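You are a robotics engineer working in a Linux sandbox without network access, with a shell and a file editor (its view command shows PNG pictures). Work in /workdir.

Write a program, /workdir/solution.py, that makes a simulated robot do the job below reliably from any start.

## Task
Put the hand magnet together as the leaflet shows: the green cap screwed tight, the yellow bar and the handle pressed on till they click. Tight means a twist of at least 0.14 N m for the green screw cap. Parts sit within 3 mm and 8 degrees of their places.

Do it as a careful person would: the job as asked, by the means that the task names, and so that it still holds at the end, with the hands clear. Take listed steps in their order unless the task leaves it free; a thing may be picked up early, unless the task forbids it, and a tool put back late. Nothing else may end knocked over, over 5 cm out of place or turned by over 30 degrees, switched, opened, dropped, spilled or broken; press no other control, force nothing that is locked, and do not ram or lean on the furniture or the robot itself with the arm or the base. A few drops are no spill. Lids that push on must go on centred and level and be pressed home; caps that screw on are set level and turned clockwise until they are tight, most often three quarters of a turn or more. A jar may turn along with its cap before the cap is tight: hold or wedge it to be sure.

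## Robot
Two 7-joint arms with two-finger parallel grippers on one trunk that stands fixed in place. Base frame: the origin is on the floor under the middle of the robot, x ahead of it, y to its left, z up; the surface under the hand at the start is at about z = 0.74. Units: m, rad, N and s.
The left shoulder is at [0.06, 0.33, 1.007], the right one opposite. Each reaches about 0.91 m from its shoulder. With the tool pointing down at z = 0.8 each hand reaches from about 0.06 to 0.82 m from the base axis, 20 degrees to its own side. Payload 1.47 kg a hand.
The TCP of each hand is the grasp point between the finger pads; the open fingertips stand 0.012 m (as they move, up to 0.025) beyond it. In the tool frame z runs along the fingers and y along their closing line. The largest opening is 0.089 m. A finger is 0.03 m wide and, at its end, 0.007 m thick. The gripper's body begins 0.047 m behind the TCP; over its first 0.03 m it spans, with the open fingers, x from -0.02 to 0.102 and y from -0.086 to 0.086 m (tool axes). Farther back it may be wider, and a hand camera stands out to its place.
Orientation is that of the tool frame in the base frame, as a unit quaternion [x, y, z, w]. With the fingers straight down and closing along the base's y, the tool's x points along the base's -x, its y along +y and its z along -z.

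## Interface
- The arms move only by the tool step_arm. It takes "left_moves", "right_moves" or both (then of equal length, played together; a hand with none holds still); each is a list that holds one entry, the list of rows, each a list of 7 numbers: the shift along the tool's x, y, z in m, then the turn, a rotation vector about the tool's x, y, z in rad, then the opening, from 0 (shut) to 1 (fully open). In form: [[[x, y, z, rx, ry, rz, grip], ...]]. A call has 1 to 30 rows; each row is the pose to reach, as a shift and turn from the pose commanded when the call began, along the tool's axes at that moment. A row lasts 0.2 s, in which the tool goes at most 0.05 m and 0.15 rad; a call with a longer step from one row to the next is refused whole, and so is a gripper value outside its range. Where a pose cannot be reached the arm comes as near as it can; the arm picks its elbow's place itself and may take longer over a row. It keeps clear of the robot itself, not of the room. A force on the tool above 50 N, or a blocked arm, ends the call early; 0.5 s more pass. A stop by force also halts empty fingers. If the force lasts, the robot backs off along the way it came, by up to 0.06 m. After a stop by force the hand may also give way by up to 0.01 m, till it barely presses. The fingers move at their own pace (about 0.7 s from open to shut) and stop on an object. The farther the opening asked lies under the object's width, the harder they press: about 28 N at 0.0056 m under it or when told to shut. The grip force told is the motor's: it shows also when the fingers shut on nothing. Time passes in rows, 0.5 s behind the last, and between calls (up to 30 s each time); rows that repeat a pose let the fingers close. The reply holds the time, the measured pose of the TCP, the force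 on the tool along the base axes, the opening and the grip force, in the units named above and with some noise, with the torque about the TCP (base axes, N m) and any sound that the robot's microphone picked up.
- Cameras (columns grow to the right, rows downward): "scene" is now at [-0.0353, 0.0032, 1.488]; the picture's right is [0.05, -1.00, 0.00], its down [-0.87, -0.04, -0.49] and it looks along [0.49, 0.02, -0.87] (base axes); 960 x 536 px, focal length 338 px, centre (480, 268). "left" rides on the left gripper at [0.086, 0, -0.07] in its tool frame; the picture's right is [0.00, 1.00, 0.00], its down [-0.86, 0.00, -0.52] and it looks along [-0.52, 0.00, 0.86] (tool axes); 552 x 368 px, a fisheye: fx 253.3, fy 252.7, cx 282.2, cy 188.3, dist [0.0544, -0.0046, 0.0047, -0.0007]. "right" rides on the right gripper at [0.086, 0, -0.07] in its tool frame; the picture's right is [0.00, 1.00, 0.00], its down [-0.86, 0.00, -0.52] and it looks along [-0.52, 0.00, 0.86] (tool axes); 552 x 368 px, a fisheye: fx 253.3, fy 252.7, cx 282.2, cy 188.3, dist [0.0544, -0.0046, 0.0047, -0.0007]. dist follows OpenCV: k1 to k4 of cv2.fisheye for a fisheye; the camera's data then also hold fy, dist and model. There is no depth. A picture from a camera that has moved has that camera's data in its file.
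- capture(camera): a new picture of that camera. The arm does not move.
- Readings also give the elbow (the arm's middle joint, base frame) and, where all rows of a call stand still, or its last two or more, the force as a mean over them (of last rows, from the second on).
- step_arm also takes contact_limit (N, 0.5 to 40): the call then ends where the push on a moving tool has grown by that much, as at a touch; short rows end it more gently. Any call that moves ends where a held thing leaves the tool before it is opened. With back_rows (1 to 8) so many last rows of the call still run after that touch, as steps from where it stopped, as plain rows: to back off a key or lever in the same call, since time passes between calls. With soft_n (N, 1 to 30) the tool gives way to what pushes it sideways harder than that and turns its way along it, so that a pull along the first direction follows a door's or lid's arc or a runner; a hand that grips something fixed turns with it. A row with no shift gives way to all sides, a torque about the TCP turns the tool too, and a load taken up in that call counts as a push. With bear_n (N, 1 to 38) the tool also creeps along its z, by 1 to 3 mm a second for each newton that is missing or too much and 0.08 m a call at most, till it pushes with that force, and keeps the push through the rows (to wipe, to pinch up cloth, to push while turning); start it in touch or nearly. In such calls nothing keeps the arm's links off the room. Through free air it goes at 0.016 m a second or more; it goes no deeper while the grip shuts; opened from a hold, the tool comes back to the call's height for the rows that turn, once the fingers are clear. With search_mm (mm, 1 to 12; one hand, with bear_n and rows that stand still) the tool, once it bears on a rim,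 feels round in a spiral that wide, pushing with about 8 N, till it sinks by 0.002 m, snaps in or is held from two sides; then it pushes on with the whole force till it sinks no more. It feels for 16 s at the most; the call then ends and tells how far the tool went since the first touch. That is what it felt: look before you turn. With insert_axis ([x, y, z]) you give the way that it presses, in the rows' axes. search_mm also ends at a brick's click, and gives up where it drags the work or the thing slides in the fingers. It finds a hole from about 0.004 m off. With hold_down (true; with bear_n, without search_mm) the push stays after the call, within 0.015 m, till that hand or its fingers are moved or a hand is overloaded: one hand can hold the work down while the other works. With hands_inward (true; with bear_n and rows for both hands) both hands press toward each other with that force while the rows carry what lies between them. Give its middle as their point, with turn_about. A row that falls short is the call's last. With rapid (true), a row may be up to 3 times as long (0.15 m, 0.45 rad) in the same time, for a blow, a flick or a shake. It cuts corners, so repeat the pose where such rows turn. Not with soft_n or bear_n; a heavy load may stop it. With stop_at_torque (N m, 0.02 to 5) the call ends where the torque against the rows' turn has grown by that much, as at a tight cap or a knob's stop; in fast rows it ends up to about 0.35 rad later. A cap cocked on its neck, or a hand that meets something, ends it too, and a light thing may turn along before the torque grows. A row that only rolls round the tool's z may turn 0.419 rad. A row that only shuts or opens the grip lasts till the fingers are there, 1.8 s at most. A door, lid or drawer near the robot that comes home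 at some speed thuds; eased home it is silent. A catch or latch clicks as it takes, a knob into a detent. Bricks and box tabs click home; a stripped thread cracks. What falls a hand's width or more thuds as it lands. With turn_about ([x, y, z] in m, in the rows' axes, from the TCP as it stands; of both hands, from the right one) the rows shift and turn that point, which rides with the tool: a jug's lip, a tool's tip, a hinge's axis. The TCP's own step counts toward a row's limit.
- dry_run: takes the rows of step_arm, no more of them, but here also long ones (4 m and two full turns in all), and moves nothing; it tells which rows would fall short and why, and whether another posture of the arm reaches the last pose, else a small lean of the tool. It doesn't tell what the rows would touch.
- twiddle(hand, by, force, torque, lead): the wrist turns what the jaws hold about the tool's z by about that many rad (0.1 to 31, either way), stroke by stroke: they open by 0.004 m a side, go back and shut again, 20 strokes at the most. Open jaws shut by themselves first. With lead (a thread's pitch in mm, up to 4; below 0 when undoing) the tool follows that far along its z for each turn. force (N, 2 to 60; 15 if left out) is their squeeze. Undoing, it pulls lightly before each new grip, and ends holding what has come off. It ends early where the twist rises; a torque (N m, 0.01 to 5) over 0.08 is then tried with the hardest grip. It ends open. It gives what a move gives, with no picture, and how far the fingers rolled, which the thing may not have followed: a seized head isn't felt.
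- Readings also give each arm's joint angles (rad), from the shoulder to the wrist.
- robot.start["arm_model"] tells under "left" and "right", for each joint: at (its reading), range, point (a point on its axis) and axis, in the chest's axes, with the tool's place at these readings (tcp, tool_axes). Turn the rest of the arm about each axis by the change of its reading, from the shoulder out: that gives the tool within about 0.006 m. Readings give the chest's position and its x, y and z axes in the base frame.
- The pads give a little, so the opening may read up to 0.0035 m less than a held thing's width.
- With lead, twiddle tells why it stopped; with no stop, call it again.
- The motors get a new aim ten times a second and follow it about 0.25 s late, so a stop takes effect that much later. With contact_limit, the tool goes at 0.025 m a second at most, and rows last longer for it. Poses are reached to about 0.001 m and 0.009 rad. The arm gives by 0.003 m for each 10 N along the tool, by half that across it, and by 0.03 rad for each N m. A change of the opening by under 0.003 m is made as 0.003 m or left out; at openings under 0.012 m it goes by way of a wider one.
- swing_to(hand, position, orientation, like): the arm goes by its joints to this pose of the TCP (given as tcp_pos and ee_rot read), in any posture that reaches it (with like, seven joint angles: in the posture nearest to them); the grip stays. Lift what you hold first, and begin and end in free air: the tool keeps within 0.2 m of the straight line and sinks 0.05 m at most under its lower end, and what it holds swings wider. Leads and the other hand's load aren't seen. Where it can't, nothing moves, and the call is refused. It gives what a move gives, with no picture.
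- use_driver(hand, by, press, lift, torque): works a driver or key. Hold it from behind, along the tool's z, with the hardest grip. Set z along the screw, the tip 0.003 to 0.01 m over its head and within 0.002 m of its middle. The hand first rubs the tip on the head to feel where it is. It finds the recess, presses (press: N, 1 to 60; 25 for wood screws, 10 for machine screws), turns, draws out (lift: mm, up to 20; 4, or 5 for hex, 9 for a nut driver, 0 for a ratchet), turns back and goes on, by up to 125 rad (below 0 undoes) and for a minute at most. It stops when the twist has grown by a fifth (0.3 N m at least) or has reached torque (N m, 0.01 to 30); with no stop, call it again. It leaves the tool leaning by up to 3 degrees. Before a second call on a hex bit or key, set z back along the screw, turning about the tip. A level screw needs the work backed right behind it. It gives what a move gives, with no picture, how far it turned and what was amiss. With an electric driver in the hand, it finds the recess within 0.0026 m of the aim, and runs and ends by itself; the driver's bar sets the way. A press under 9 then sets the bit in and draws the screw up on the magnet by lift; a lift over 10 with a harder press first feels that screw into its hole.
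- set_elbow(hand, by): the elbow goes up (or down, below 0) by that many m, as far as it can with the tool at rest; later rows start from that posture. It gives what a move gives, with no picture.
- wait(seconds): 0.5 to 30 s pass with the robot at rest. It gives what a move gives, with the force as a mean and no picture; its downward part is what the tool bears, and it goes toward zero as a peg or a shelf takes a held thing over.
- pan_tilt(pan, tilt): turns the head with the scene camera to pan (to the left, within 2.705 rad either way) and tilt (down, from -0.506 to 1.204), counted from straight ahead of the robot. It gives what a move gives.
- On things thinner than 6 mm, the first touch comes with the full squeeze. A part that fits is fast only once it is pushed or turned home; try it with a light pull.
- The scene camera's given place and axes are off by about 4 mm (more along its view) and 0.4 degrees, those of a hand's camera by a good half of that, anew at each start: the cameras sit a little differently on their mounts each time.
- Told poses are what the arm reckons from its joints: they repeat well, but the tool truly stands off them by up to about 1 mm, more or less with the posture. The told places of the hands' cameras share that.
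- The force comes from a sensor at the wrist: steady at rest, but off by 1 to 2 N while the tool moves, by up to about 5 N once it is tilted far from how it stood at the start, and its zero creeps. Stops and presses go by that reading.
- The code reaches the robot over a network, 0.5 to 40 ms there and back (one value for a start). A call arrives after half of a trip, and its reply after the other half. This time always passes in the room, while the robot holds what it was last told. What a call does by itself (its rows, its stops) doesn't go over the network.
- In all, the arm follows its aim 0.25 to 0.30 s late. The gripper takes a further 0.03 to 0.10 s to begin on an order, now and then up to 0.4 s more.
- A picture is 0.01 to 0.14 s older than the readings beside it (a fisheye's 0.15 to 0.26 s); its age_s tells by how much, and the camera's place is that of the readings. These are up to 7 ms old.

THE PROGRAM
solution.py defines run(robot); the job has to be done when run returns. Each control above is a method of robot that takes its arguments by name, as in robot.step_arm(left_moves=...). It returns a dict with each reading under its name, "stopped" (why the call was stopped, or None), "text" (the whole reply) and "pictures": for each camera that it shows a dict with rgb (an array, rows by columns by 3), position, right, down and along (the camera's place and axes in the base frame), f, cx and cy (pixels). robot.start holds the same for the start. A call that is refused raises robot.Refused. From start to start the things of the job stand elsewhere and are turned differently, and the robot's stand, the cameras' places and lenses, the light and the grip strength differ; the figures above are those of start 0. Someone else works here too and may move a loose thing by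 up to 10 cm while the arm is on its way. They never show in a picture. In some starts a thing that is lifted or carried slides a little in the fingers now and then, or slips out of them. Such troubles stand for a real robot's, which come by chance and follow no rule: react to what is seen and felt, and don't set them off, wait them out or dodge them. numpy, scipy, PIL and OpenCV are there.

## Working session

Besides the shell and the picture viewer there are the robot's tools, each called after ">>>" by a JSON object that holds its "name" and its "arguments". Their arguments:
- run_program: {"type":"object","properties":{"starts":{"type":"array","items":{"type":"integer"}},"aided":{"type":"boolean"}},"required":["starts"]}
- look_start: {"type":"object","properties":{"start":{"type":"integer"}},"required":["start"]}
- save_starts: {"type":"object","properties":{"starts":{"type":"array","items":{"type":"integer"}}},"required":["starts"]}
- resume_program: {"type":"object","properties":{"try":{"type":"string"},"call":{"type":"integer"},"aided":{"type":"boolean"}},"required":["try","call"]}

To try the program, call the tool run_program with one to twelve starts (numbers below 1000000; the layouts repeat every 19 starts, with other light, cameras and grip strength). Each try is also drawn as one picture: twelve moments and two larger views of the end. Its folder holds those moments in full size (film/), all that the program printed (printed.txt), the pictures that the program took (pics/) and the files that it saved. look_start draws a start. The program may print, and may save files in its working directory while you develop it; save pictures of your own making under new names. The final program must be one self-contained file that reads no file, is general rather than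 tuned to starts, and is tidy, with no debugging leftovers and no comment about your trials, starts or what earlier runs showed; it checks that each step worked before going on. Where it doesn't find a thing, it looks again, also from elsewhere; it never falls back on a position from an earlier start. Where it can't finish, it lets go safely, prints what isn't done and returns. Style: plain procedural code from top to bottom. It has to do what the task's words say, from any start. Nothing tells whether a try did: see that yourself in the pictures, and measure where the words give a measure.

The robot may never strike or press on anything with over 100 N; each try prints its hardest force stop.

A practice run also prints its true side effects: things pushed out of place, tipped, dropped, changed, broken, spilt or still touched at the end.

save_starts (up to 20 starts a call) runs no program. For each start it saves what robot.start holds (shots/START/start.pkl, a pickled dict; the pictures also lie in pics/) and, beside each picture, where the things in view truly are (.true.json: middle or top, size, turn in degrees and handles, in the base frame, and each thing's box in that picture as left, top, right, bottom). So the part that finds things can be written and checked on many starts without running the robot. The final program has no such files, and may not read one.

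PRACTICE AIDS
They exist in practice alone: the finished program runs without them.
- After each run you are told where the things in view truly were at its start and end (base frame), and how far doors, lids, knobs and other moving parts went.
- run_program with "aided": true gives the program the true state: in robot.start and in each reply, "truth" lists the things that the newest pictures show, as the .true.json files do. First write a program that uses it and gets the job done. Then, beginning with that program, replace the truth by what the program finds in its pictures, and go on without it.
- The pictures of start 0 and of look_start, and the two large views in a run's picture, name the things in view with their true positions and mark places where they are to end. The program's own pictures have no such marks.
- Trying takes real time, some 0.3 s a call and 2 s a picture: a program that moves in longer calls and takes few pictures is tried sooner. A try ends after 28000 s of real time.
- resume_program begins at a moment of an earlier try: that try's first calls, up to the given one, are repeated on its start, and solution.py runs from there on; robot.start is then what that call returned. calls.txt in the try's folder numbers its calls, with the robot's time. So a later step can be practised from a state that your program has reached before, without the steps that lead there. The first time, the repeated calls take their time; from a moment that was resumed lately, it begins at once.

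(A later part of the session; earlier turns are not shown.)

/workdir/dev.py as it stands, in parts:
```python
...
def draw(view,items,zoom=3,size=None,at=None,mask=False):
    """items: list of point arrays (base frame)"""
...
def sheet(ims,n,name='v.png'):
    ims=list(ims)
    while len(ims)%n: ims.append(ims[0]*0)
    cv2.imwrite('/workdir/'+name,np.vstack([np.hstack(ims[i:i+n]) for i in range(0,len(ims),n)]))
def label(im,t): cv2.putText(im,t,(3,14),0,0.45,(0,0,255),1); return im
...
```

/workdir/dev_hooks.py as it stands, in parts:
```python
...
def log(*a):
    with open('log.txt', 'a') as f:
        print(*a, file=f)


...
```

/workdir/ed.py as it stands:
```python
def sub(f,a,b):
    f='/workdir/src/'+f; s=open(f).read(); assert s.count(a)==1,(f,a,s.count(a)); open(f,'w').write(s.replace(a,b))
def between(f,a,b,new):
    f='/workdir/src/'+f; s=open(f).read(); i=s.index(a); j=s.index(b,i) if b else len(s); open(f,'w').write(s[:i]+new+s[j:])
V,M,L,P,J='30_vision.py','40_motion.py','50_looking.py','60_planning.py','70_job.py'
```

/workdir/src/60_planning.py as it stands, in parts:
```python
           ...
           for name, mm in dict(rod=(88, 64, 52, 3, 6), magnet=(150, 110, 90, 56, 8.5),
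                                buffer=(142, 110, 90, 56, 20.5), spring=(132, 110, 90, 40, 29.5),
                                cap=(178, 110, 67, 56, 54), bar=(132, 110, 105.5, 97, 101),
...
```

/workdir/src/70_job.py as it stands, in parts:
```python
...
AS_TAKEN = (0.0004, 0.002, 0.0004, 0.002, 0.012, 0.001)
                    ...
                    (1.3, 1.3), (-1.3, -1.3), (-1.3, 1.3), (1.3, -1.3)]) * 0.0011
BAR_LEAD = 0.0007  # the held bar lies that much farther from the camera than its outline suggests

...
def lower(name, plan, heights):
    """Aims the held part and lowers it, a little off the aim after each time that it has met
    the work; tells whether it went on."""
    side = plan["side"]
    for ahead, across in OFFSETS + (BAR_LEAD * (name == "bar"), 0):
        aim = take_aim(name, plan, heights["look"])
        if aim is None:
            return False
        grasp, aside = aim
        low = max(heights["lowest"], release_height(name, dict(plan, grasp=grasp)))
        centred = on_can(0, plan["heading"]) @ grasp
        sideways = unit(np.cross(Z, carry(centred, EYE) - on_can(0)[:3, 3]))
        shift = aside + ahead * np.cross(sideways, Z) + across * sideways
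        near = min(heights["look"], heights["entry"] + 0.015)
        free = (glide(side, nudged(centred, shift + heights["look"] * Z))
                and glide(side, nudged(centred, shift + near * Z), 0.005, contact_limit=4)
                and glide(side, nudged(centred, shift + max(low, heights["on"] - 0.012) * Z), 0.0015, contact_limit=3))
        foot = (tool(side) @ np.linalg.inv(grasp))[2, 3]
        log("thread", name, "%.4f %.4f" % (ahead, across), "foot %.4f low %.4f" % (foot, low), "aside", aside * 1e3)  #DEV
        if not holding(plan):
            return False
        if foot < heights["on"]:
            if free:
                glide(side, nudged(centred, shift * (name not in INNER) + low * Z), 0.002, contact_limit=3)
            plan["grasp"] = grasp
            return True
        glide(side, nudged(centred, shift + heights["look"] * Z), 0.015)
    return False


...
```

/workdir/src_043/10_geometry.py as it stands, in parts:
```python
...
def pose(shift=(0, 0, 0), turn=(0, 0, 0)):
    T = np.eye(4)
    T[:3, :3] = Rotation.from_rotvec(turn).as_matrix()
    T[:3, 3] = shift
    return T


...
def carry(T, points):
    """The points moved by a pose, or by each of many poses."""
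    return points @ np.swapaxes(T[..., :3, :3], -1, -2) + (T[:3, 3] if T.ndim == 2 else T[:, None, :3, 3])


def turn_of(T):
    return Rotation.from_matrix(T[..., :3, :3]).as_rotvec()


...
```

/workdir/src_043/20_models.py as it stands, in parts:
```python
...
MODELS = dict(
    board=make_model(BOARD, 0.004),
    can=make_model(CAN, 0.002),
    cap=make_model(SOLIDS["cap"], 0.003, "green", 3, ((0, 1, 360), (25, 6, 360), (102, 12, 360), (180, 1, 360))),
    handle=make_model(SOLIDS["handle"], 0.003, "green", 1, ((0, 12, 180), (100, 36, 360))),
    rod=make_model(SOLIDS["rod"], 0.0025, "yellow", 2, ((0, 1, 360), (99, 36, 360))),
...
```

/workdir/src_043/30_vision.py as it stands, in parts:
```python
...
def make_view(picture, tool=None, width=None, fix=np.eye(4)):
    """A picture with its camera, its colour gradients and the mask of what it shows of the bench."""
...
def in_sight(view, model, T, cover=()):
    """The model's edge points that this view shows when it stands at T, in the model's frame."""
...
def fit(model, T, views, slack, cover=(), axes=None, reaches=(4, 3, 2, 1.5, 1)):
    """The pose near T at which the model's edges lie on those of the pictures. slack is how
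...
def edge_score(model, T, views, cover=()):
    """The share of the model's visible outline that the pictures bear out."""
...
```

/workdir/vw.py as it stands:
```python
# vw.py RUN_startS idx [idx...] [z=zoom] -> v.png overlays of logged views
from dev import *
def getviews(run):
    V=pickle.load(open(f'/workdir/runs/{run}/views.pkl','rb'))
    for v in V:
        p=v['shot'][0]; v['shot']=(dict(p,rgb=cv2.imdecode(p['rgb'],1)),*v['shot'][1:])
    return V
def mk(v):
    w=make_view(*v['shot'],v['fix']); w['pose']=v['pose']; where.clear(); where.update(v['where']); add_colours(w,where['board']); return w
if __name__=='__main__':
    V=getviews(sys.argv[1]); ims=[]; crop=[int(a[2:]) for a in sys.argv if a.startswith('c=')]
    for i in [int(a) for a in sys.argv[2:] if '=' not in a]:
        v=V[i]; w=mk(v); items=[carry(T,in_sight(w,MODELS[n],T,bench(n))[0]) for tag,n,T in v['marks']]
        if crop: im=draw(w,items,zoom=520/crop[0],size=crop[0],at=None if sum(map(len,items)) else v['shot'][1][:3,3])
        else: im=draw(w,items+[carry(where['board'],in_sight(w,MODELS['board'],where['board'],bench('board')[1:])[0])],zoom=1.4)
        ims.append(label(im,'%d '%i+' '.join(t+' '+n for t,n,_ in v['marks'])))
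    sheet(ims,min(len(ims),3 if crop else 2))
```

```bash
cd /workdir && for s in 111 112 113 114 115 116 117 118 119 120 121 122; do echo "--- $s"; sed -n '/===== bar/,$p' runs/050_start$s/log.txt | grep "^thread\|^PLAN" | cut -c1-130; done
```

```text
--- 111
PLAN bar right merit 19.9 pick lean 0 place lean 90 cam up 1.00 heading 435 open 0.057 depth 7.4 aside 8.0 hold 0.015 low 0.846 [ 
thread bar 0.0007 0.0000 foot 0.8553 low 0.8460 aside [-0.05  1.37  0.  ]
thread bar 0.0018 0.0000 foot 0.8558 low 0.8460 aside [-0.11  1.34  0.  ]
thread bar -0.0004 0.0000 foot 0.8504 low 0.8460 aside [-0.18  1.36  0.  ]
PLAN handle left merit 19.7 pick lean 4 place lean 100 cam up -0.00 heading 105 open 0.033 depth 5.2 aside -0.0 hold 0.105 low 0.8
thread handle 0.0000 0.0000 foot 0.8294 low 0.8290 aside [0.06 0.73 0.  ]
thread handle 0.0000 0.0000 foot 0.8070 low 0.8010 aside [0.4  1.18 0.  ]
--- 112
PLAN bar left merit 22.7 pick lean 0 place lean 0 cam up -0.00 heading 90 open 0.057 depth 9.1 aside 0.0 hold 0.015 low 0.846 [ 0.
thread bar 0.0007 0.0000 foot 0.8511 low 0.8460 aside [0.14 0.19 0.  ]
PLAN handle left merit 17.9 pick lean 2 place lean 100 cam up 0.00 heading 405 open 0.033 depth 6.9 aside -0.0 hold 0.105 low 0.80
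PLAN handle left merit 17.9 pick lean 2 place lean 100 cam up 0.00 heading 405 open 0.033 depth 7.2 aside -0.0 hold 0.105 low 0.80
thread handle 0.0000 0.0000 foot 0.8298 low 0.8290 aside [ 0.65 -2.37  0.  ]
thread handle 0.0000 0.0000 foot 0.8068 low 0.8010 aside [ 0.49 -2.22  0.  ]
--- 113
PLAN bar None
PLAN handle right merit 15.1 pick lean 12 place lean 90 cam up 0.00 heading -999 open 0.027 depth 12.0 aside -0.0 hold 0.006 low 0
PLAN bar left merit 19.9 pick lean 5 place lean 75 cam up 0.97 heading 150 open 0.057 depth 5.0 aside -0.0 hold 0.015 low 0.846 [ 
thread bar 0.0007 0.0000 foot 0.8506 low 0.8460 aside [ 2.01 -0.47  0.  ]
PLAN handle left merit 18.0 pick lean 3 place lean 100 cam up 0.00 heading 390 open 0.033 depth 7.0 aside 8.0 hold 0.105 low 0.801
thread handle 0.0000 0.0000 foot 0.8289 low 0.8290 aside [ 0.3  -2.79  0.  ]
thread handle 0.0000 0.0000 foot 0.8200 low 0.8010 aside [-0.14 -3.21  0.  ]
thread handle 0.0011 0.0000 foot 0.8187 low 0.8010 aside [-0.03 -3.31  0.  ]
thread handle -0.0011 0.0000 foot 0.8205 low 0.8010 aside [-0.01 -3.41  0.  ]
thread handle 0.0022 0.0000 foot 0.8076 low 0.8010 aside [-0.02 -3.36  0.  ]
--- 114
PLAN bar left merit 18.3 pick lean 0 place lean 90 cam up 1.00 heading 360 open 0.057 depth 5.8 aside -0.0 hold 0.015 low 0.846 [ 
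thread bar 0.0007 0.0000 foot 0.8571 low 0.8460 aside [ 1.2  -0.87  0.  ]
thread bar 0.0018 0.0000 foot 0.8517 low 0.8460 aside [ 0.99 -1.13  0.  ]
PLAN handle left merit 17.8 pick lean 3 place lean 100 cam up 0.00 heading 405 open 0.033 depth 6.5 aside -0.0 hold 0.105 low 0.80
thread handle 0.0000 0.0000 foot 0.8289 low 0.8290 aside [ 1.01 -1.09  0.  ]
thread handle 0.0000 0.0000 foot 0.8181 low 0.8010 aside [ 0.76 -1.99  0.  ]
thread handle 0.0011 0.0000 foot 0.8070 low 0.8010 aside [ 0.71 -2.22  0.  ]
--- 115
PLAN bar left merit 19.0 pick lean 0 place lean 90 cam up 1.00 heading 360 open 0.057 depth 5.8 aside -0.0 hold 0.015 low 0.846 [ 
thread bar 0.0007 0.0000 foot 0.8561 low 0.8460 aside [-0.07 -1.4   0.  ]
thread bar 0.0018 0.0000 foot 0.8562 low 0.8460 aside [-0.05 -1.45  0.  ]
thread bar -0.0004 0.0000 foot 0.8501 low 0.8460 aside [-0.1  -1.28  0.  ]
PLAN handle right merit 18.1 pick lean 3 place lean 100 cam up 0.00 heading 120 open 0.033 depth 6.8 aside -8.0 hold 0.105 low 0.8
thread handle 0.0000 0.0000 foot 0.8284 low 0.8290 aside [ 0.44 -2.06  0.  ]
thread handle 0.0000 0.0000 foot 0.8178 low 0.8010 aside [ 1.24 -0.81  0.  ]
thread handle 0.0011 0.0000 foot 0.8066 low 0.8010 aside [ 1.59 -0.73  0.  ]
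--- 116
PLAN bar left merit 19.6 pick lean 15 place lean 75 cam up 0.97 heading 150 open 0.057 depth 5.7 aside 8.0 hold 0.015 low 0.846 [ 
thread bar 0.0007 0.0000 foot 0.8498 low 0.8460 aside [ 1.37 -0.36  0.  ]
PLAN handle left merit 17.8 pick lean 3 place lean 100 cam up 0.00 heading 405 open 0.033 depth 6.8 aside -0.0 hold 0.105 low 0.80
thread handle 0.0000 0.0000 foot 0.8290 low 0.8290 aside [0.58 0.15 0.  ]
thread handle 0.0000 0.0000 foot 0.8182 low 0.8010 aside [ 0.41 -1.58  0.  ]
thread handle 0.0011 0.0000 foot 0.8068 low 0.8010 aside [ 0.42 -2.    0.  ]
--- 117
PLAN bar right merit 17.3 pick lean 15 place lean 75 cam up 0.97 heading 180 open 0.049 depth 4.8 aside 12.0 hold 0.015 low 0.846 
thread bar 0.0007 0.0000 foot 0.8508 low 0.8460 aside [ 0.95 -0.32  0.  ]
PLAN handle right merit 15.0 pick lean 18 place lean 90 cam up 0.00 heading -999 open 0.027 depth 12.0 aside 0.0 hold 0.006 low 0.
PLAN handle right merit 15.1 pick lean 13 place lean 90 cam up 0.00 heading -999 open 0.027 depth 12.0 aside -0.0 hold 0.006 low 0
PLAN handle right merit 17.8 pick lean 3 place lean 100 cam up -0.00 heading 150 open 0.033 depth 6.5 aside -0.0 hold 0.105 low 0.
thread handle 0.0000 0.0000 foot 0.8296 low 0.8290 aside [0.39 0.06 0.  ]
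thread handle 0.0000 0.0000 foot 0.8179 low 0.8010 aside [0.6  0.77 0.  ]
thread handle 0.0011 0.0000 foot 0.8061 low 0.8010 aside [0.47 1.04 0.  ]
--- 118
PLAN bar right merit 19.9 pick lean 15 place lean 75 cam up 0.97 heading 435 open 0.057 depth 5.5 aside 8.0 hold 0.015 low 0.846 [
thread bar 0.0007 0.0000 foot 0.8515 low 0.8460 aside [ 1.02 -0.81  0.  ]
PLAN handle left merit 16.5 pick lean 31 place lean 107 cam up 0.17 heading 105 open 0.033 depth 4.6 aside 12.0 hold 0.105 low 0.8
thread handle 0.0000 0.0000 foot 0.8292 low 0.8290 aside [-0.06  0.03  0.  ]
thread handle 0.0000 0.0000 foot 0.8179 low 0.8010 aside [ 1.69 -1.7   0.  ]
thread handle 0.0011 0.0000 foot 0.8064 low 0.8010 aside [ 1.54 -1.66  0.  ]
--- 119
PLAN bar left merit 13.0 pick lean 9 place lean 90 cam up 0.00 heading -999 open 0.036 depth 2.1 aside -0.0 hold 0.010 low 0.871 [
PLAN bar right merit 18.8 pick lean 0 place lean 90 cam up 1.00 heading 180 open 0.057 depth 6.0 aside 0.0 hold 0.015 low 0.846 [ 
thread bar 0.0007 0.0000 foot 0.8533 low 0.8460 aside [ 0.35 -0.93  0.  ]
PLAN handle right merit 19.1 pick lean 15 place lean 90 cam up -0.00 heading 150 open 0.033 depth 6.6 aside -0.0 hold 0.105 low 0.
thread handle 0.0000 0.0000 foot 0.8292 low 0.8290 aside [ 0.46 -0.08  0.  ]
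thread handle 0.0000 0.0000 foot 0.8060 low 0.8010 aside [0.15 0.89 0.  ]
--- 120
PLAN bar right merit 14.4 pick lean 15 place lean 105 cam up 0.97 heading 435 open 0.057 depth 5.9 aside -12.0 hold 0.015 low 0.84
thread bar 0.0007 0.0000 foot 0.8569 low 0.8460 aside [0.37 1.09 0.  ]
thread bar 0.0018 0.0000 foot 0.8519 low 0.8460 aside [0.41 1.15 0.  ]
PLAN handle right merit 15.0 pick lean 17 place lean 90 cam up -0.00 heading -999 open 0.027 depth 12.0 aside 0.0 hold 0.006 low 0
PLAN handle right merit 15.0 pick lean 20 place lean 90 cam up 0.00 heading -999 open 0.027 depth 12.0 aside 0.0 hold 0.006 low 0.
PLAN handle right merit 19.2 pick lean 3 place lean 100 cam up -0.00 heading 90 open 0.033 depth 6.9 aside -0.0 hold 0.105 low 0.8
thread handle 0.0000 0.0000 foot 0.8289 low 0.8290 aside [0.75 0.34 0.  ]
thread handle 0.0000 0.0000 foot 0.8052 low 0.8010 aside [1.53 0.86 0.  ]
--- 121
PLAN bar left merit 14.8 pick lean 0 place lean 90 cam up 0.00 heading -999 open 0.036 depth 6.1 aside 0.0 hold 0.010 low 0.876 [ 
PLAN bar left merit 19.6 pick lean 0 place lean 90 cam up 1.00 heading 360 open 0.057 depth 7.7 aside 0.0 hold 0.015 low 0.846 [ 0
thread bar 0.0007 0.0000 foot 0.8506 low 0.8460 aside [0.71 0.17 0.  ]
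PLAN handle right merit 17.5 pick lean 15 place lean 100 cam up 0.04 heading 135 open 0.033 depth 5.3 aside 8.0 hold 0.105 low 0.8
thread handle 0.0000 0.0000 foot 0.8294 low 0.8290 aside [ 0.99 -0.67  0.  ]
thread handle 0.0000 0.0000 foot 0.8062 low 0.8010 aside [ 0.63 -0.36  0.  ]
--- 122
PLAN bar right merit 13.3 pick lean 0 place lean 90 cam up -1.00 heading -999 open 0.057 depth 6.1 aside -8.0 hold 0.015 low 0.862
PLAN bar left merit 19.4 pick lean 0 place lean 90 cam up 1.00 heading 360 open 0.057 depth 6.8 aside -0.0 hold 0.015 low 0.846 [ 
thread bar 0.0007 0.0000 foot 0.8508 low 0.8460 aside [1.06 0.95 0.  ]
PLAN handle right merit 18.8 pick lean 14 place lean 90 cam up 0.00 heading 150 open 0.033 depth 5.7 aside 0.0 hold 0.105 low 0.80
thread handle 0.0000 0.0000 foot 0.8293 low 0.8290 aside [ 1.14 -0.5   0.  ]
thread handle 0.0000 0.0000 foot 0.8173 low 0.8010 aside [ 2.22 -0.07  0.  ]
thread handle 0.0011 0.0000 foot 0.8067 low 0.8010 aside [ 2.18 -0.07  0.  ]
```

```bash
cd /workdir && export OMP_NUM_THREADS=1 && python vw.py 050_start121 27 28 29 32 36 40 c=110 && sed -n '/===== spring/,/===== cap/p' runs/050_start121/log.txt | cut -c1-220 | tail -42
```

```text
    #220 379s step_arm left {'contact_limit': 3} [483.3 -15.5 878.1] F [0.5, 0.2, -0.3] T [-0.04, 0.05, -0.02] w 0.0152 27.8  stopped in row 24 (left hand): the force on the tool changed by as much as was asked; the comm
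thread spring -0.0033 0.0000 foot 0.8406 low 0.8055 aside [-0.28 -0.27  0.  ]
    #221 380s step_arm left  [482.8 -15.5 918.6] F [0.3, 0.0, -0.4] T [-0.01, 0.04, -0.02] w 0.0152 28.0   
    #222 381s step_arm left  [464.4   3.1 918.3] F [0.9, 0.2, -0.3] T [-0.03, 0.13, -0.04] w 0.0152 27.9   
  view 38 left drift [ 0.09 -1.    0.09] [ 0.16 -0.04  0.02] board 0.74 n 475
in hand spring [0.49 0.49] [ 0.  -0.4  0. ][ 0.  -0.2  0. ]
held spring [467.4   0.4 897.7] tilt 0.1 yaw 135.1 
goal 0.91 can [488.4 -21.1 781.5] tilt 0.0 yaw 0.1 
goal 0.53 rod [488.4 -21.3 807. ] tilt 0.0 yaw 0.1 
    #225 384s step_arm left  [486.9 -18.3 918.9] F [0.2, 0.2, -0.1] T [-0.03, 0.05, -0.02] w 0.0152 28.1   
    #226 385s step_arm left {'contact_limit': 4} [486.3 -18.2 911.4] F [0.2, 0.5, 0.0] T [-0.08, 0.04, -0.03] w 0.0152 28.3   
    #227 388s step_arm left {'contact_limit': 3} [487.  -18.7 894.5] F [0.0, 0.4, 0.1] T [-0.04, 0.04, -0.02] w 0.0152 28.1  stopped in row 14 (left hand): the force on the tool changed by as much as was asked; the comma
thread spring 0.0014 0.0014 foot 0.8571 low 0.8055 aside [-0.53 -0.46  0.  ]
    #228 389s step_arm left  [486.4 -18.2 918.2] F [0.2, 0.4, -0.6] T [-0.07, 0.03, -0.02] w 0.0152 28.1   
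    #229 390s step_arm left  [464.2   4.1 918.2] F [0.1, 0.0, -0.3] T [-0.02, 0.02, -0.01] w 0.0152 27.7   
  view 39 left drift [ 0.08 -0.88  0.09] [ 0.15 -0.05  0.01] board 0.74 n 474
in hand spring [0.51 0.51] [ 0.  0. -0.][ 0.  -0.1  0. ]
held spring [467.3   0.8 897.4] tilt 0.1 yaw 135.0 
goal 0.90 can [488.4 -21.  781.5] tilt 0.0 yaw 0.1 
goal 0.49 rod [488.3 -21.  807. ] tilt 0.0 yaw 0.1 
    #232 393s step_arm left  [482.5 -18.  918.8] F [0.3, -0.2, -0.4] T [-0.01, 0.03, -0.01] w 0.0152 27.8   
    #233 394s step_arm left {'contact_limit': 4} [482.7 -17.8 910.7] F [0.2, 0.2, -0.3] T [-0.03, 0.04, -0.01] w 0.0152 28.2   
    #234 397s step_arm left {'contact_limit': 3} [483.2 -18.2 893.9] F [0.2, 0.2, 0.6] T [-0.02, 0.04, -0.02] w 0.0152 27.5  stopped in row 13 (left hand): the force on the tool changed by as much as was asked; the comma
thread spring -0.0014 -0.0014 foot 0.8566 low 0.8055 aside [-0.58 -0.22  0.  ]
    #235 398s step_arm left  [482.7 -18.1 918.7] F [0.5, 0.2, -0.6] T [-0.04, 0.06, -0.03] w 0.0152 27.9   
    #236 399s step_arm left  [464.4   3.7 918.1] F [0.4, -0.1, -0.4] T [0.01, 0.06, -0.02] w 0.0152 28.3   
  view 40 left drift [ 0.13 -0.99  0.11] [ 0.17 -0.02  0.01] board 0.74 n 476
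in hand spring [0.48 0.48] [-0. -0. -0.][ 0.  -0.1  0. ]
held spring [467.5   0.2 897.3] tilt 0.1 yaw 135.0 
goal 0.91 can [488.5 -21.1 781.5] tilt 0.0 yaw 0.1 
goal 0.48 rod [488.7 -21.1 807. ] tilt 0.0 yaw 0.1 
    #239 402s step_arm left  [485.9 -16.  918.8] F [0.3, 0.2, -0.2] T [-0.04, 0.05, -0.02] w 0.0152 27.5   
    #240 403s step_arm left {'contact_limit': 4} [485.2 -15.6 911. ] F [0.4, 0.1, -0.7] T [-0.03, 0.06, -0.01] w 0.0152 27.7   
    #241 408s step_arm left {'contact_limit': 3} [484.8 -16.  876.3] F [0.6, 0.0, -0.4] T [0.03, 0.06, -0.01] w 0.0152 28.3  stopped in row 24 (left hand): the force on the tool changed by as much as was asked; the comma
thread spring -0.0014 0.0014 foot 0.8390 low 0.8055 aside [-0.22 -0.28  0.  ]
    #242 409s step_arm left  [484.8 -15.9 876.3] F [0.3, -0.1, -0.3] T [0.01, 0.05, -0.02] w 0.0238 0.2   
    #243 410s step_arm left  [475.8  -7.8 920.3] F [0.3, 0.2, -0.5] T [-0.04, 0.06, -0.03] w 0.0238 0.0   
    #244 412s step_arm left  [476.1  -7.8 920.6] F [0.5, 0.2, -0.6] T [-0.04, 0.07, -0.03] w 0.0655 0.0   
    #245 413s swing_to left  [488.7 -20.4 920.1] F [0.5, -0.2, -0.4] T [0.02, 0.07, -0.01] w 0.0655 0.0   [ 0.6  0.3  0.1  1.8 -0.   1.1  0. ]
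  view 41 left drift [ 0.97 -1.46 -0.17] [0.23 0.14 0.01] board 0.76 n 544
sitting 0.63 spring [489.7 -20.9 794.1] tilt 3.2 yaw 135.2 
===== cap after call 247 real 717s
```

View /workdir/v.png

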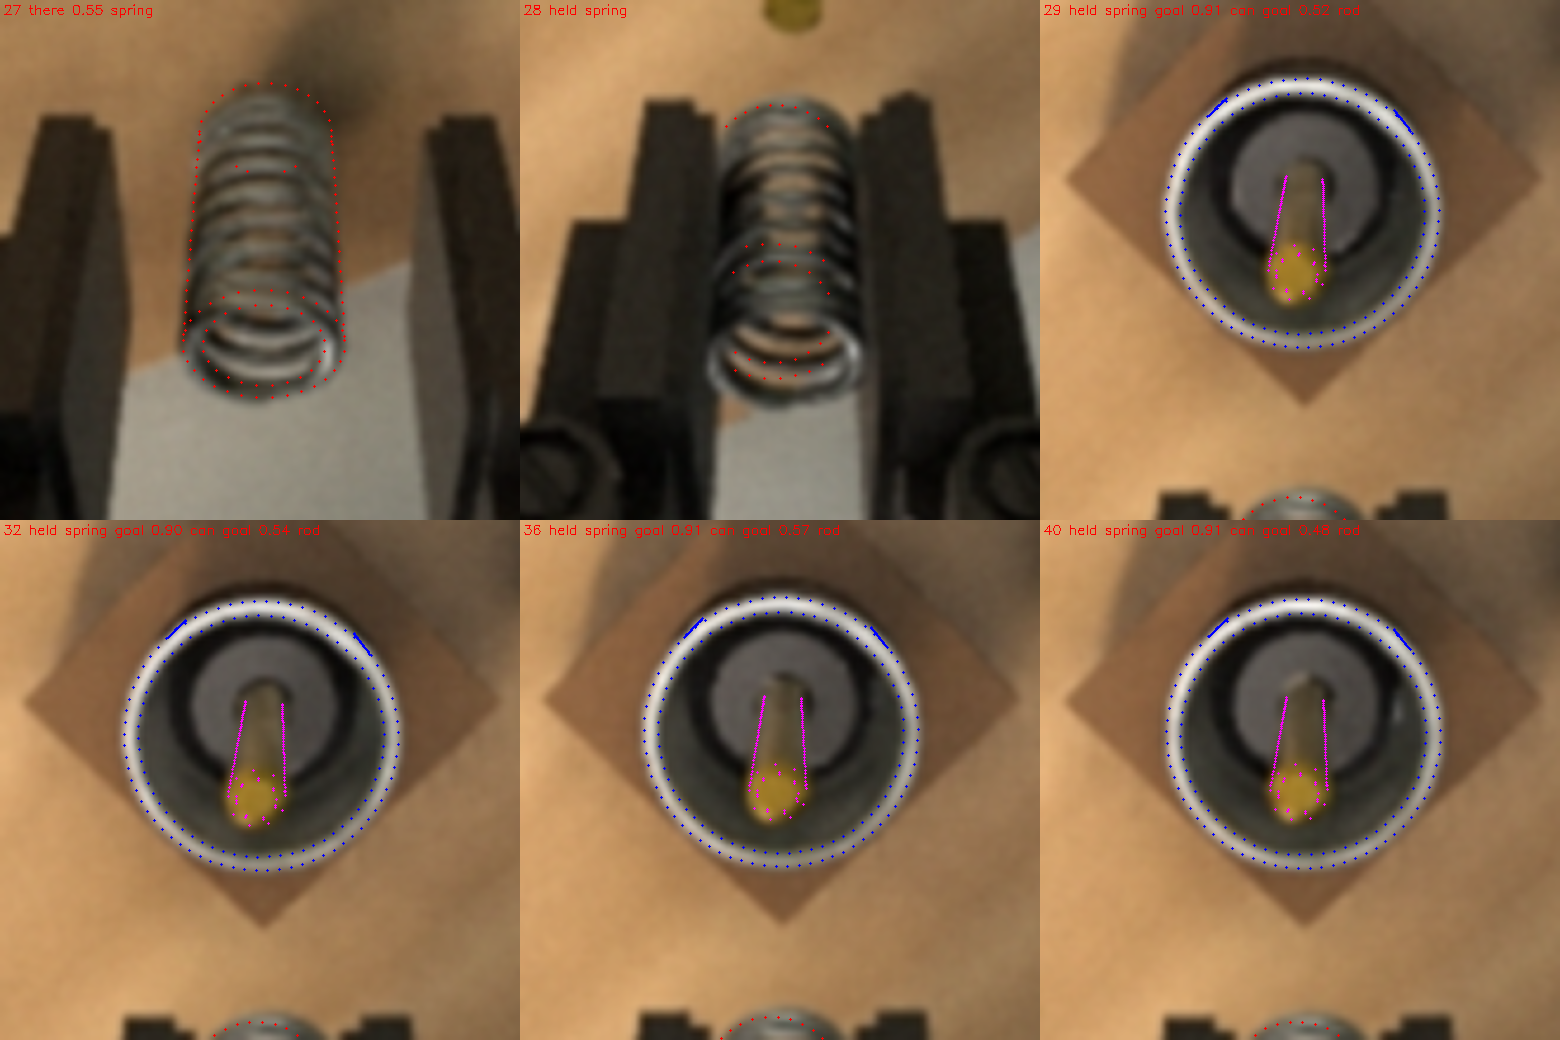

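```bash
cd /workdir && cat > t70.py <<'E'
import glob,re
import numpy as np
for d in sorted(glob.glob('runs/0[2-5]*_start*')):
    try: L=open(d+'/log.txt').read().split('\n')
    except: continue
    for l in L:
        if l.startswith('in hand'):
            n=l.split()[2]; g=re.findall(r'\[([^\]]*)\]',l)
            try: s,t,r=[np.array(x.split(),float) for x in g]
            except: continue
            if (np.linalg.norm(t)>2.5 or np.linalg.norm(r)>4) and (n=='spring' or int(d[5:8])>=42): print(d[5:],n,s,t,r)
E
python t70.py | sort -k2,2 -s | awk '{print}' | cut -c1-110
```

```text
042_start86 bar [0.7 0.7] [1.4 1.7 1.8] [-0.  -0.1  0. ]
042_start89 bar [0.75 0.75] [1.8 0.2 2. ] [-0.  -0.1  0. ]
042_start90 bar [0.48 0.74] [-2.3  0.1  2.8] [ -0.1 -12.9   0. ]
042_start91 bar [0.59 0.77] [-2.3  0.4  4.3] [-0.2 -8.9  0.1]
043_start95 bar [0.7 0.7] [1.9 0.5 1.6] [-0.  0.  0.]
044_start101 bar [0.61 0.76] [-1.2  0.9  0.9] [-0.1 -7.   0.1]
044_start105 bar [0.65 0.74] [ 0.1 -0.4  4.7] [-0.1  0.6  0. ]
044_start106 bar [0.54 0.8 ] [-4.7 -0.4  6. ] [-0.1 11.   0.1]
044_start110 bar [0.54 0.73] [-1.  -0.2  3.6] [ 0.  -9.4  0.1]
050_start113 bar [0.45 0.69] [ 1.2 -0.6  4.2] [ -0.5 -11.    0.1]
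050_start121 bar [0.61 0.71] [0.8 0.8 3.9] [-0.1 -2.6 -0. ]
042_start91 buffer [0.52 0.64] [ 1.2  1.1 -1.6] [  0.  -12.3   0. ]
042_start81 cap [0.26 0.7 ] [-1.2  0.4 -0.9] [ -0.2 -15.8  -0. ]
043_start100 cap [0.32 0.7 ] [-3.   1.2 -0.9] [ -0.1 -11.6  -0.1]
043_start96 cap [0.19 0.66] [1.4 0.8 0.2] [  0.  -16.1  -0.1]
050_start115 cap [0.21 0.62] [-2.3 -0.4  1.4] [  0.1 -15.4   0. ]
050_start119 cap [0.27 0.66] [-1.4  1.4  4.9] [-0.2 -1.5  0. ]
042_start91 handle [0.37 0.59] [ 0.8  0.9 -3.1] [ 3.2  0.2 -0.1]
042_start92 handle [0.29 0.55] [ 0.6 -0.1 -3. ] [-4.2  1.4  0.6]
043_start100 handle [0.55 0.55] [-0.5  2.3  1.6] [-0.1 -0.3 -0. ]
043_start94 handle [0.56 0.56] [0.6 2.5 0.8] [-0.2 -0.2  0. ]
043_start95 handle [0.53 0.6 ] [-0.5  2.2  2.1] [-0.  -2.   0.1]
043_start97 handle [0.17 0.58] [ 2.   1.5 -4.9] [-9.9  0.8  0.3]
043_start97 handle [0.26 0.34] [-1.6 -1.9 -2.3] [-3.3 -3.1  0.5]
044_start104 handle [0.22 0.61] [-0.6 -0.2 -5.6] [-10.4  -0.1  -0.1]
044_start105 handle [0.21 0.59] [-0.3  0.7 -1. ] [ 7.2 -0.8  0.1]
044_start97 handle [0.3  0.59] [ 0.9  2.  -1.2] [-4.2  1.1  0.2]
044_start99 handle [0.4  0.62] [ 0.9 -0.1 -3.7] [-3.3  2.5 -0.1]
044_start99 handle [0.48 0.6 ] [-1.2 -0.4 -2.4] [-2.3  0.3  0.2]
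044_start99 handle [0.4 0.6] [-0.8 -0.4 -2.5] [-2.3  0.3  0. ]
044_start99 handle [0.48 0.61] [-0.8 -0.6 -2.6] [-2.3  0.3  0. ]
044_start99 handle [0.48 0.6 ] [-0.9 -0.4 -2.4] [-2.1  0.2  0.1]
044_start99 handle [0.44 0.62] [-0.6 -0.4 -2.7] [-2.   0.3  0.1]
044_start99 handle [0.52 0.59] [-0.6 -0.  -2.8] [-1.6  0.5  0.1]
044_start99 handle [0.4  0.59] [-0.5 -0.5 -3.9] [ 0.   0.5 -0.2]
044_start99 handle [0.41 0.59] [-0.5 -0.4 -3.8] [ 0.1  0.5 -0.2]
044_start99 handle [0.41 0.6 ] [-0.5 -0.4 -3.7] [ 0.1  0.6 -0.2]
044_start99 handle [0.4 0.6] [-0.4 -0.5 -3.6] [ 0.2  0.5 -0.1]
044_start99 handle [0.39 0.59] [-0.5 -0.6 -6.2] [-1.4  0.5 -0.1]
044_start99 handle [0.48 0.6 ] [ 0.  -0.5 -3.4] [-1.6  0.2  0.2]
044_start99 handle [0.49 0.61] [-0.2 -0.4 -3.4] [-1.5  0.3  0.2]
044_start99 handle [0.52 0.61] [-0.2 -0.2 -3.2] [-1.5  0.2  0.2]
044_start99 handle [0.53 0.6 ] [-0.3 -0.3 -3.5] [-1.4  0.2  0.1]
044_start99 handle [0.52 0.6 ] [-0.1 -0.3 -3.5] [-1.5  0.3  0.2]
044_start99 handle [0.53 0.6 ] [-0.1  0.  -3.2] [-1.4  0.4  0.2]
044_start99 handle [0.53 0.6 ] [-0.1 -0.2 -3.4] [-1.2  0.3  0.1]
044_start99 handle [0.51 0.6 ] [-0.5 -0.2 -3.8] [-1.7  0.1  0.2]
044_start99 handle [0.51 0.61] [-0.  -0.1 -4. ] [-1.5  0.4  0.2]
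046_start99 handle [0.5  0.59] [1.4 1.8 2.3] [ 0.1 -2.5 -0.2]
049_start104 handle [0.22 0.6 ] [ 0.   0.1 -6. ] [-10.2   0.2  -0. ]
050_start111 handle [0.43 0.58] [ 0.  -1.   1.3] [ 1.6 -4.9  0. ]
050_start112 handle [0.53 0.59] [1.4 2.3 1.1] [-0.5  1.3  0.3]
050_start114 handle [0.51 0.51] [0.3 1.8 2.1] [-0.2  0.8 -0. ]
042_start81 magnet [0.54 0.62] [-0.7  0.1  4. ] [-0.2 -0.5  0. ]
043_start99 magnet [0.59 0.64] [ 1.8 -0.2  2.5] [-0.1  2.1  0. ]
050_start111 magnet [0.48 0.62] [1.5 0.1 3.8] [-0.2  3.2 -0. ]
042_start92 rod [0.51 0.62] [-5.1 -0.3  0.8] [ 0.2  1.4 -0.1]
044_start104 rod [0.54 0.65] [-3.9  0.4  1.3] [ 0.3  2.2 -0.3]
050_start115 rod [0.55 0.67] [-4.8  0.3  3.1] [-0.  1.  0.]
050_start117 rod [0.56 0.67] [ 2.2  0.6 -3.2] [ 0.2 -4.6 -0.2]
042_start91 spring [0.39 0.57] [-0.9  1.1  0.6] [ 0.3 -4.6 -0. ]
050_start121 spring [0.31 0.56] [-0.2 -0.6  0.9] [  0.1 -14.3   0. ]
```

```bash
cd /workdir && export OMP_NUM_THREADS=1 && cat dev.py | head -50; cat > t71.py <<'E'
from vw import *
V=getviews('050_start121')
v=V[28]; w=mk(v)
tl=w['pose']@np.linalg.inv(make_view(*v['shot'],v['fix'])['pose'])@v['shot'][1]
load=v['load'][0]['frame']   # in tool frame
m=MODELS['spring']
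T=tl@load@np.linalg.inv(m['solids'][0]['frame'])
axes=pose(carry(T,np.array([0,0,.024])),turn_of(tl))
res=[]
for tw in np.radians([-20,-14,-7,0,7,14,20]):
    best=[]
    for x in np.arange(-6,6.1,1)/1e3:
        for z in np.arange(-6,6.1,1)/1e3:
            slid=axes@pose((x,0,z),tw*Y)
            U=fit(m,slid@np.linalg.inv(axes)@T,[w],AS_TAKEN,(),slid,(1.5,1))
            best.append((edge_score(m,U,[w]),x,z,U))
    best.sort(key=first,reverse=True)
    print(np.degrees(tw).round(),[(round(float(b[0]),2),round(b[1]*1e3),round(b[2]*1e3)) for b in best[:5]])
    res.append(best[0])
ims=[label(draw(w,[carry(U,in_sight(w,m,U)[0])],zoom=4.5,size=110,at=carry(T,m['middle'])),'%.2f %.0f %.0f'%(s,x*1e3,z*1e3)) for s,x,z,U in res[:6]]
sheet(ims,3)
E
python t71.py
```

```text
import glob,pickle,sys,time
exec('\n'.join(open(f).read() for f in sorted(glob.glob('/workdir/src/*.py'))+['/workdir/dev_hooks.py']))
log=print
np.set_printoptions(precision=2,suppress=True,linewidth=200)
def toolpose(v):
    T=np.eye(4); T[:3,:3]=Rotation.from_quat(v['quat']).as_matrix(); T[:3,3]=v['tcp']; return T
def load(s,fix=None,run='011'):
    V=pickle.load(open(f'/workdir/runs/{run}_start{s}/views.pkl','rb')); out=[]
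    for v in V:
        w=make_view(v['pic']) if v['hand']=='scene' else make_view(v['pic'],toolpose(v),v['w'],fix[v['hand']] if fix else np.eye(4))
        w.update(tag=v['tag'],hand=v['hand'],raw=v); out.append(w)
    return out,{t['name']:t for v in V for t in v['truth']}
def draw(view,items,zoom=3,size=None,at=None,mask=False):
    """items: list of point arrays (base frame)"""
    px=[project(view,p) for p in items if len(p)]
    im=np.ascontiguousarray(np.uint8(view['rgb'])[:,:,::-1])
    if mask: im[view["free"]<.5]//=2
    if size:
        c=project(view,np.array(at)) if at is not None else np.vstack(px).mean(0); o=np.round(c-size/2)
        im=cv2.warpAffine(im,np.float32([[1,0,-o[0]],[0,1,-o[1]]]),(size,size))
    else: o=np.zeros(2)
    im=cv2.resize(im,None,fx=zoom,fy=zoom,interpolation=cv2.INTER_CUBIC)
    for k,P in enumerate(px):
        for u in ((P-o+.5)*zoom-.5): cv2.circle(im,(int(round(u[0])),int(round(u[1]))),1 if zoom>2.5 else 0,[(0,0,255),(255,0,0),(255,0,255),(0,255,255)][k%4],-1)
    return im
def sheet(ims,n,name='v.png'):
    ims=list(ims)
    while len(ims)%n: ims.append(ims[0]*0)
    cv2.imwrite('/workdir/'+name,np.vstack([np.hstack(ims[i:i+n]) for i in range(0,len(ims),n)]))
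def label(im,t): cv2.putText(im,t,(3,14),0,0.45,(0,0,255),1); return im
NAMES=dict(cap='green screw cap',handle='bow handle',rod='brass pull rod',bar='yellow release bar',magnet='ring magnet',buffer='buffer ring',spring='return spring',can='magnet can',board='magnet work board')
MID=dict(cap=.008,handle=.0572,rod=.052,bar=.010,magnet=.006,buffer=.0045,spring=.0165,can=.031)
def err(n,P,T):
    t=T[NAMES[n]]; e=(carry(P,MID[n]*Z)-t['centre'])*1e3; tilt=np.degrees(np.arccos(P[2,2]))
    return e,tilt-t['tilt']
def register(v,B):
    B1=fit(MODELS['board'],B,[v],reaches=(4,3,2,1.5,1),slack=(.002,)*3+(.008,)*3)
    v['pose']=B@np.linalg.inv(B1)@v['pose']; add_colours(v,B)
-20.0 [(0.55, -2, -1), (0.55, -1, -2), (0.55, -1, -3), (0.54, -2, -2), (0.54, 0, -3)]
-14.0 [(0.6, 2, 0), (0.59, 6, -5), (0.58, 1, 1), (0.57, 3, -1), (0.57, 5, -4)]
-7.0 [(0.56, -1, 1), (0.55, -2, 2), (0.55, 0, 0), (0.55, -5, 5), (0.54, -6, 6)]
0.0 [(0.47, -6, 3), (0.47, -2, -3), (0.47, -1, -3), (0.47, -4, -1), (0.47, -5, 2)]
7.0 [(0.46, -6, 1), (0.45, -6, 2), (0.43, -5, 0), (0.42, 0, 4), (0.41, 3, 1)]
14.0 [(0.41, -2, 5), (0.4, 0, 3), (0.4, 6, -6), (0.39, -3, 6), (0.39, 5, -5)]
20.0 [(0.41, 2, -3), (0.4, -4, 4), (0.4, 0, 2), (0.4, -1, 3), (0.4, 4, -4)]
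```

View /workdir/v.png

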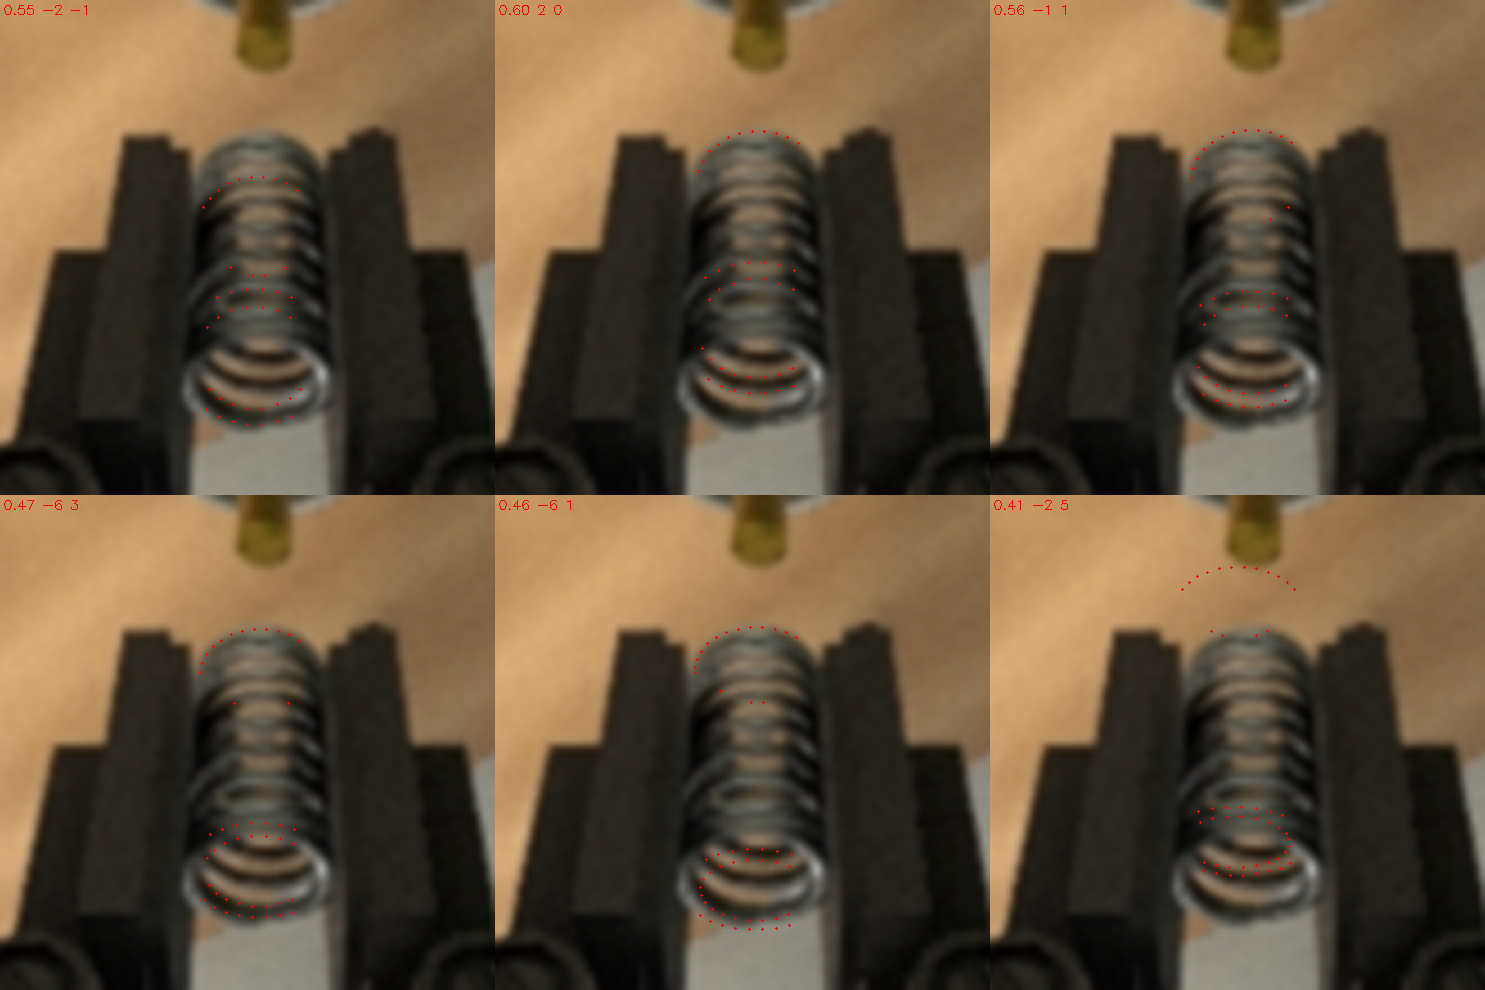

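```bash
cd /workdir && cp -r src src_050 && python - <<'E'
from ed import *
sub(P,'spring=(132, 110, 90, 40, 29.5)','spring=(132, 110, 95, 40, 29.5)')
sub(J,'BAR_LEAD = 0.0007  # the held bar lies that much farther from the camera than its outline suggests','LEADS = dict(bar=0.0007, handle=0.001)  # held, they lie that much farther from the camera than they look')
sub(J,'OFFSETS + (BAR_LEAD * (name == "bar"), 0)','OFFSETS + (LEADS.get(name, 0), 0)')
E
ls runs/029_start79; cat runs/029_start79/printed.txt; grep -n "" runs/029_start79/calls.txt | sed -n '200,250p' | cut -c1-200
```

```text
calls.txt
film
film.png
pics
printed.txt
solution.py
Not done: bar, handle (the bar is nowhere to be seen).
200:200 349.9 s wait
201:201 349.9 s capture
202:202 352.2 s step_arm
203:203 353.9 s step_arm
204:204 356.0 s step_arm
205:205 359.6 s step_arm
206:206 363.1 s step_arm
207:207 366.6 s step_arm
208:208 368.8 s step_arm
209:209 369.9 s step_arm
210:210 372.9 s step_arm
211:211 373.6 s step_arm
212:212 375.0 s step_arm
213:213 377.1 s step_arm
214:214 380.7 s step_arm
215:215 384.2 s step_arm
216:216 387.8 s step_arm
217:217 389.9 s step_arm
218:218 391.5 s step_arm
219:219 394.4 s step_arm
220:220 395.4 s step_arm
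221:221 396.7 s step_arm
222:222 398.9 s step_arm
223:223 402.4 s step_arm
224:224 405.9 s step_arm
225:225 407.8 s step_arm
226:226 410.0 s step_arm
227:227 411.1 s step_arm
228:228 412.5 s step_arm
229:229 415.1 s swing_to
230:230 417.8 s swing_to
231:231 418.7 s step_arm
232:232 419.7 s wait
233:233 419.8 s capture
234:234 422.9 s step_arm
235:235 426.1 s swing_to
236:236 429.4 s swing_to
237:237 431.3 s step_arm
238:238 433.7 s swing_to
239:239 436.0 s swing_to
240:240 437.3 s step_arm
241:241 438.3 s wait
242:242 438.4 s capture
243:243 442.2 s step_arm
244:244 443.2 s wait
245:245 443.3 s capture
246:246 444.1 s step_arm
247:247 445.5 s step_arm
248:248 447.3 s step_arm
249:249 449.7 s swing_to
250:250 451.1 s swing_to
```

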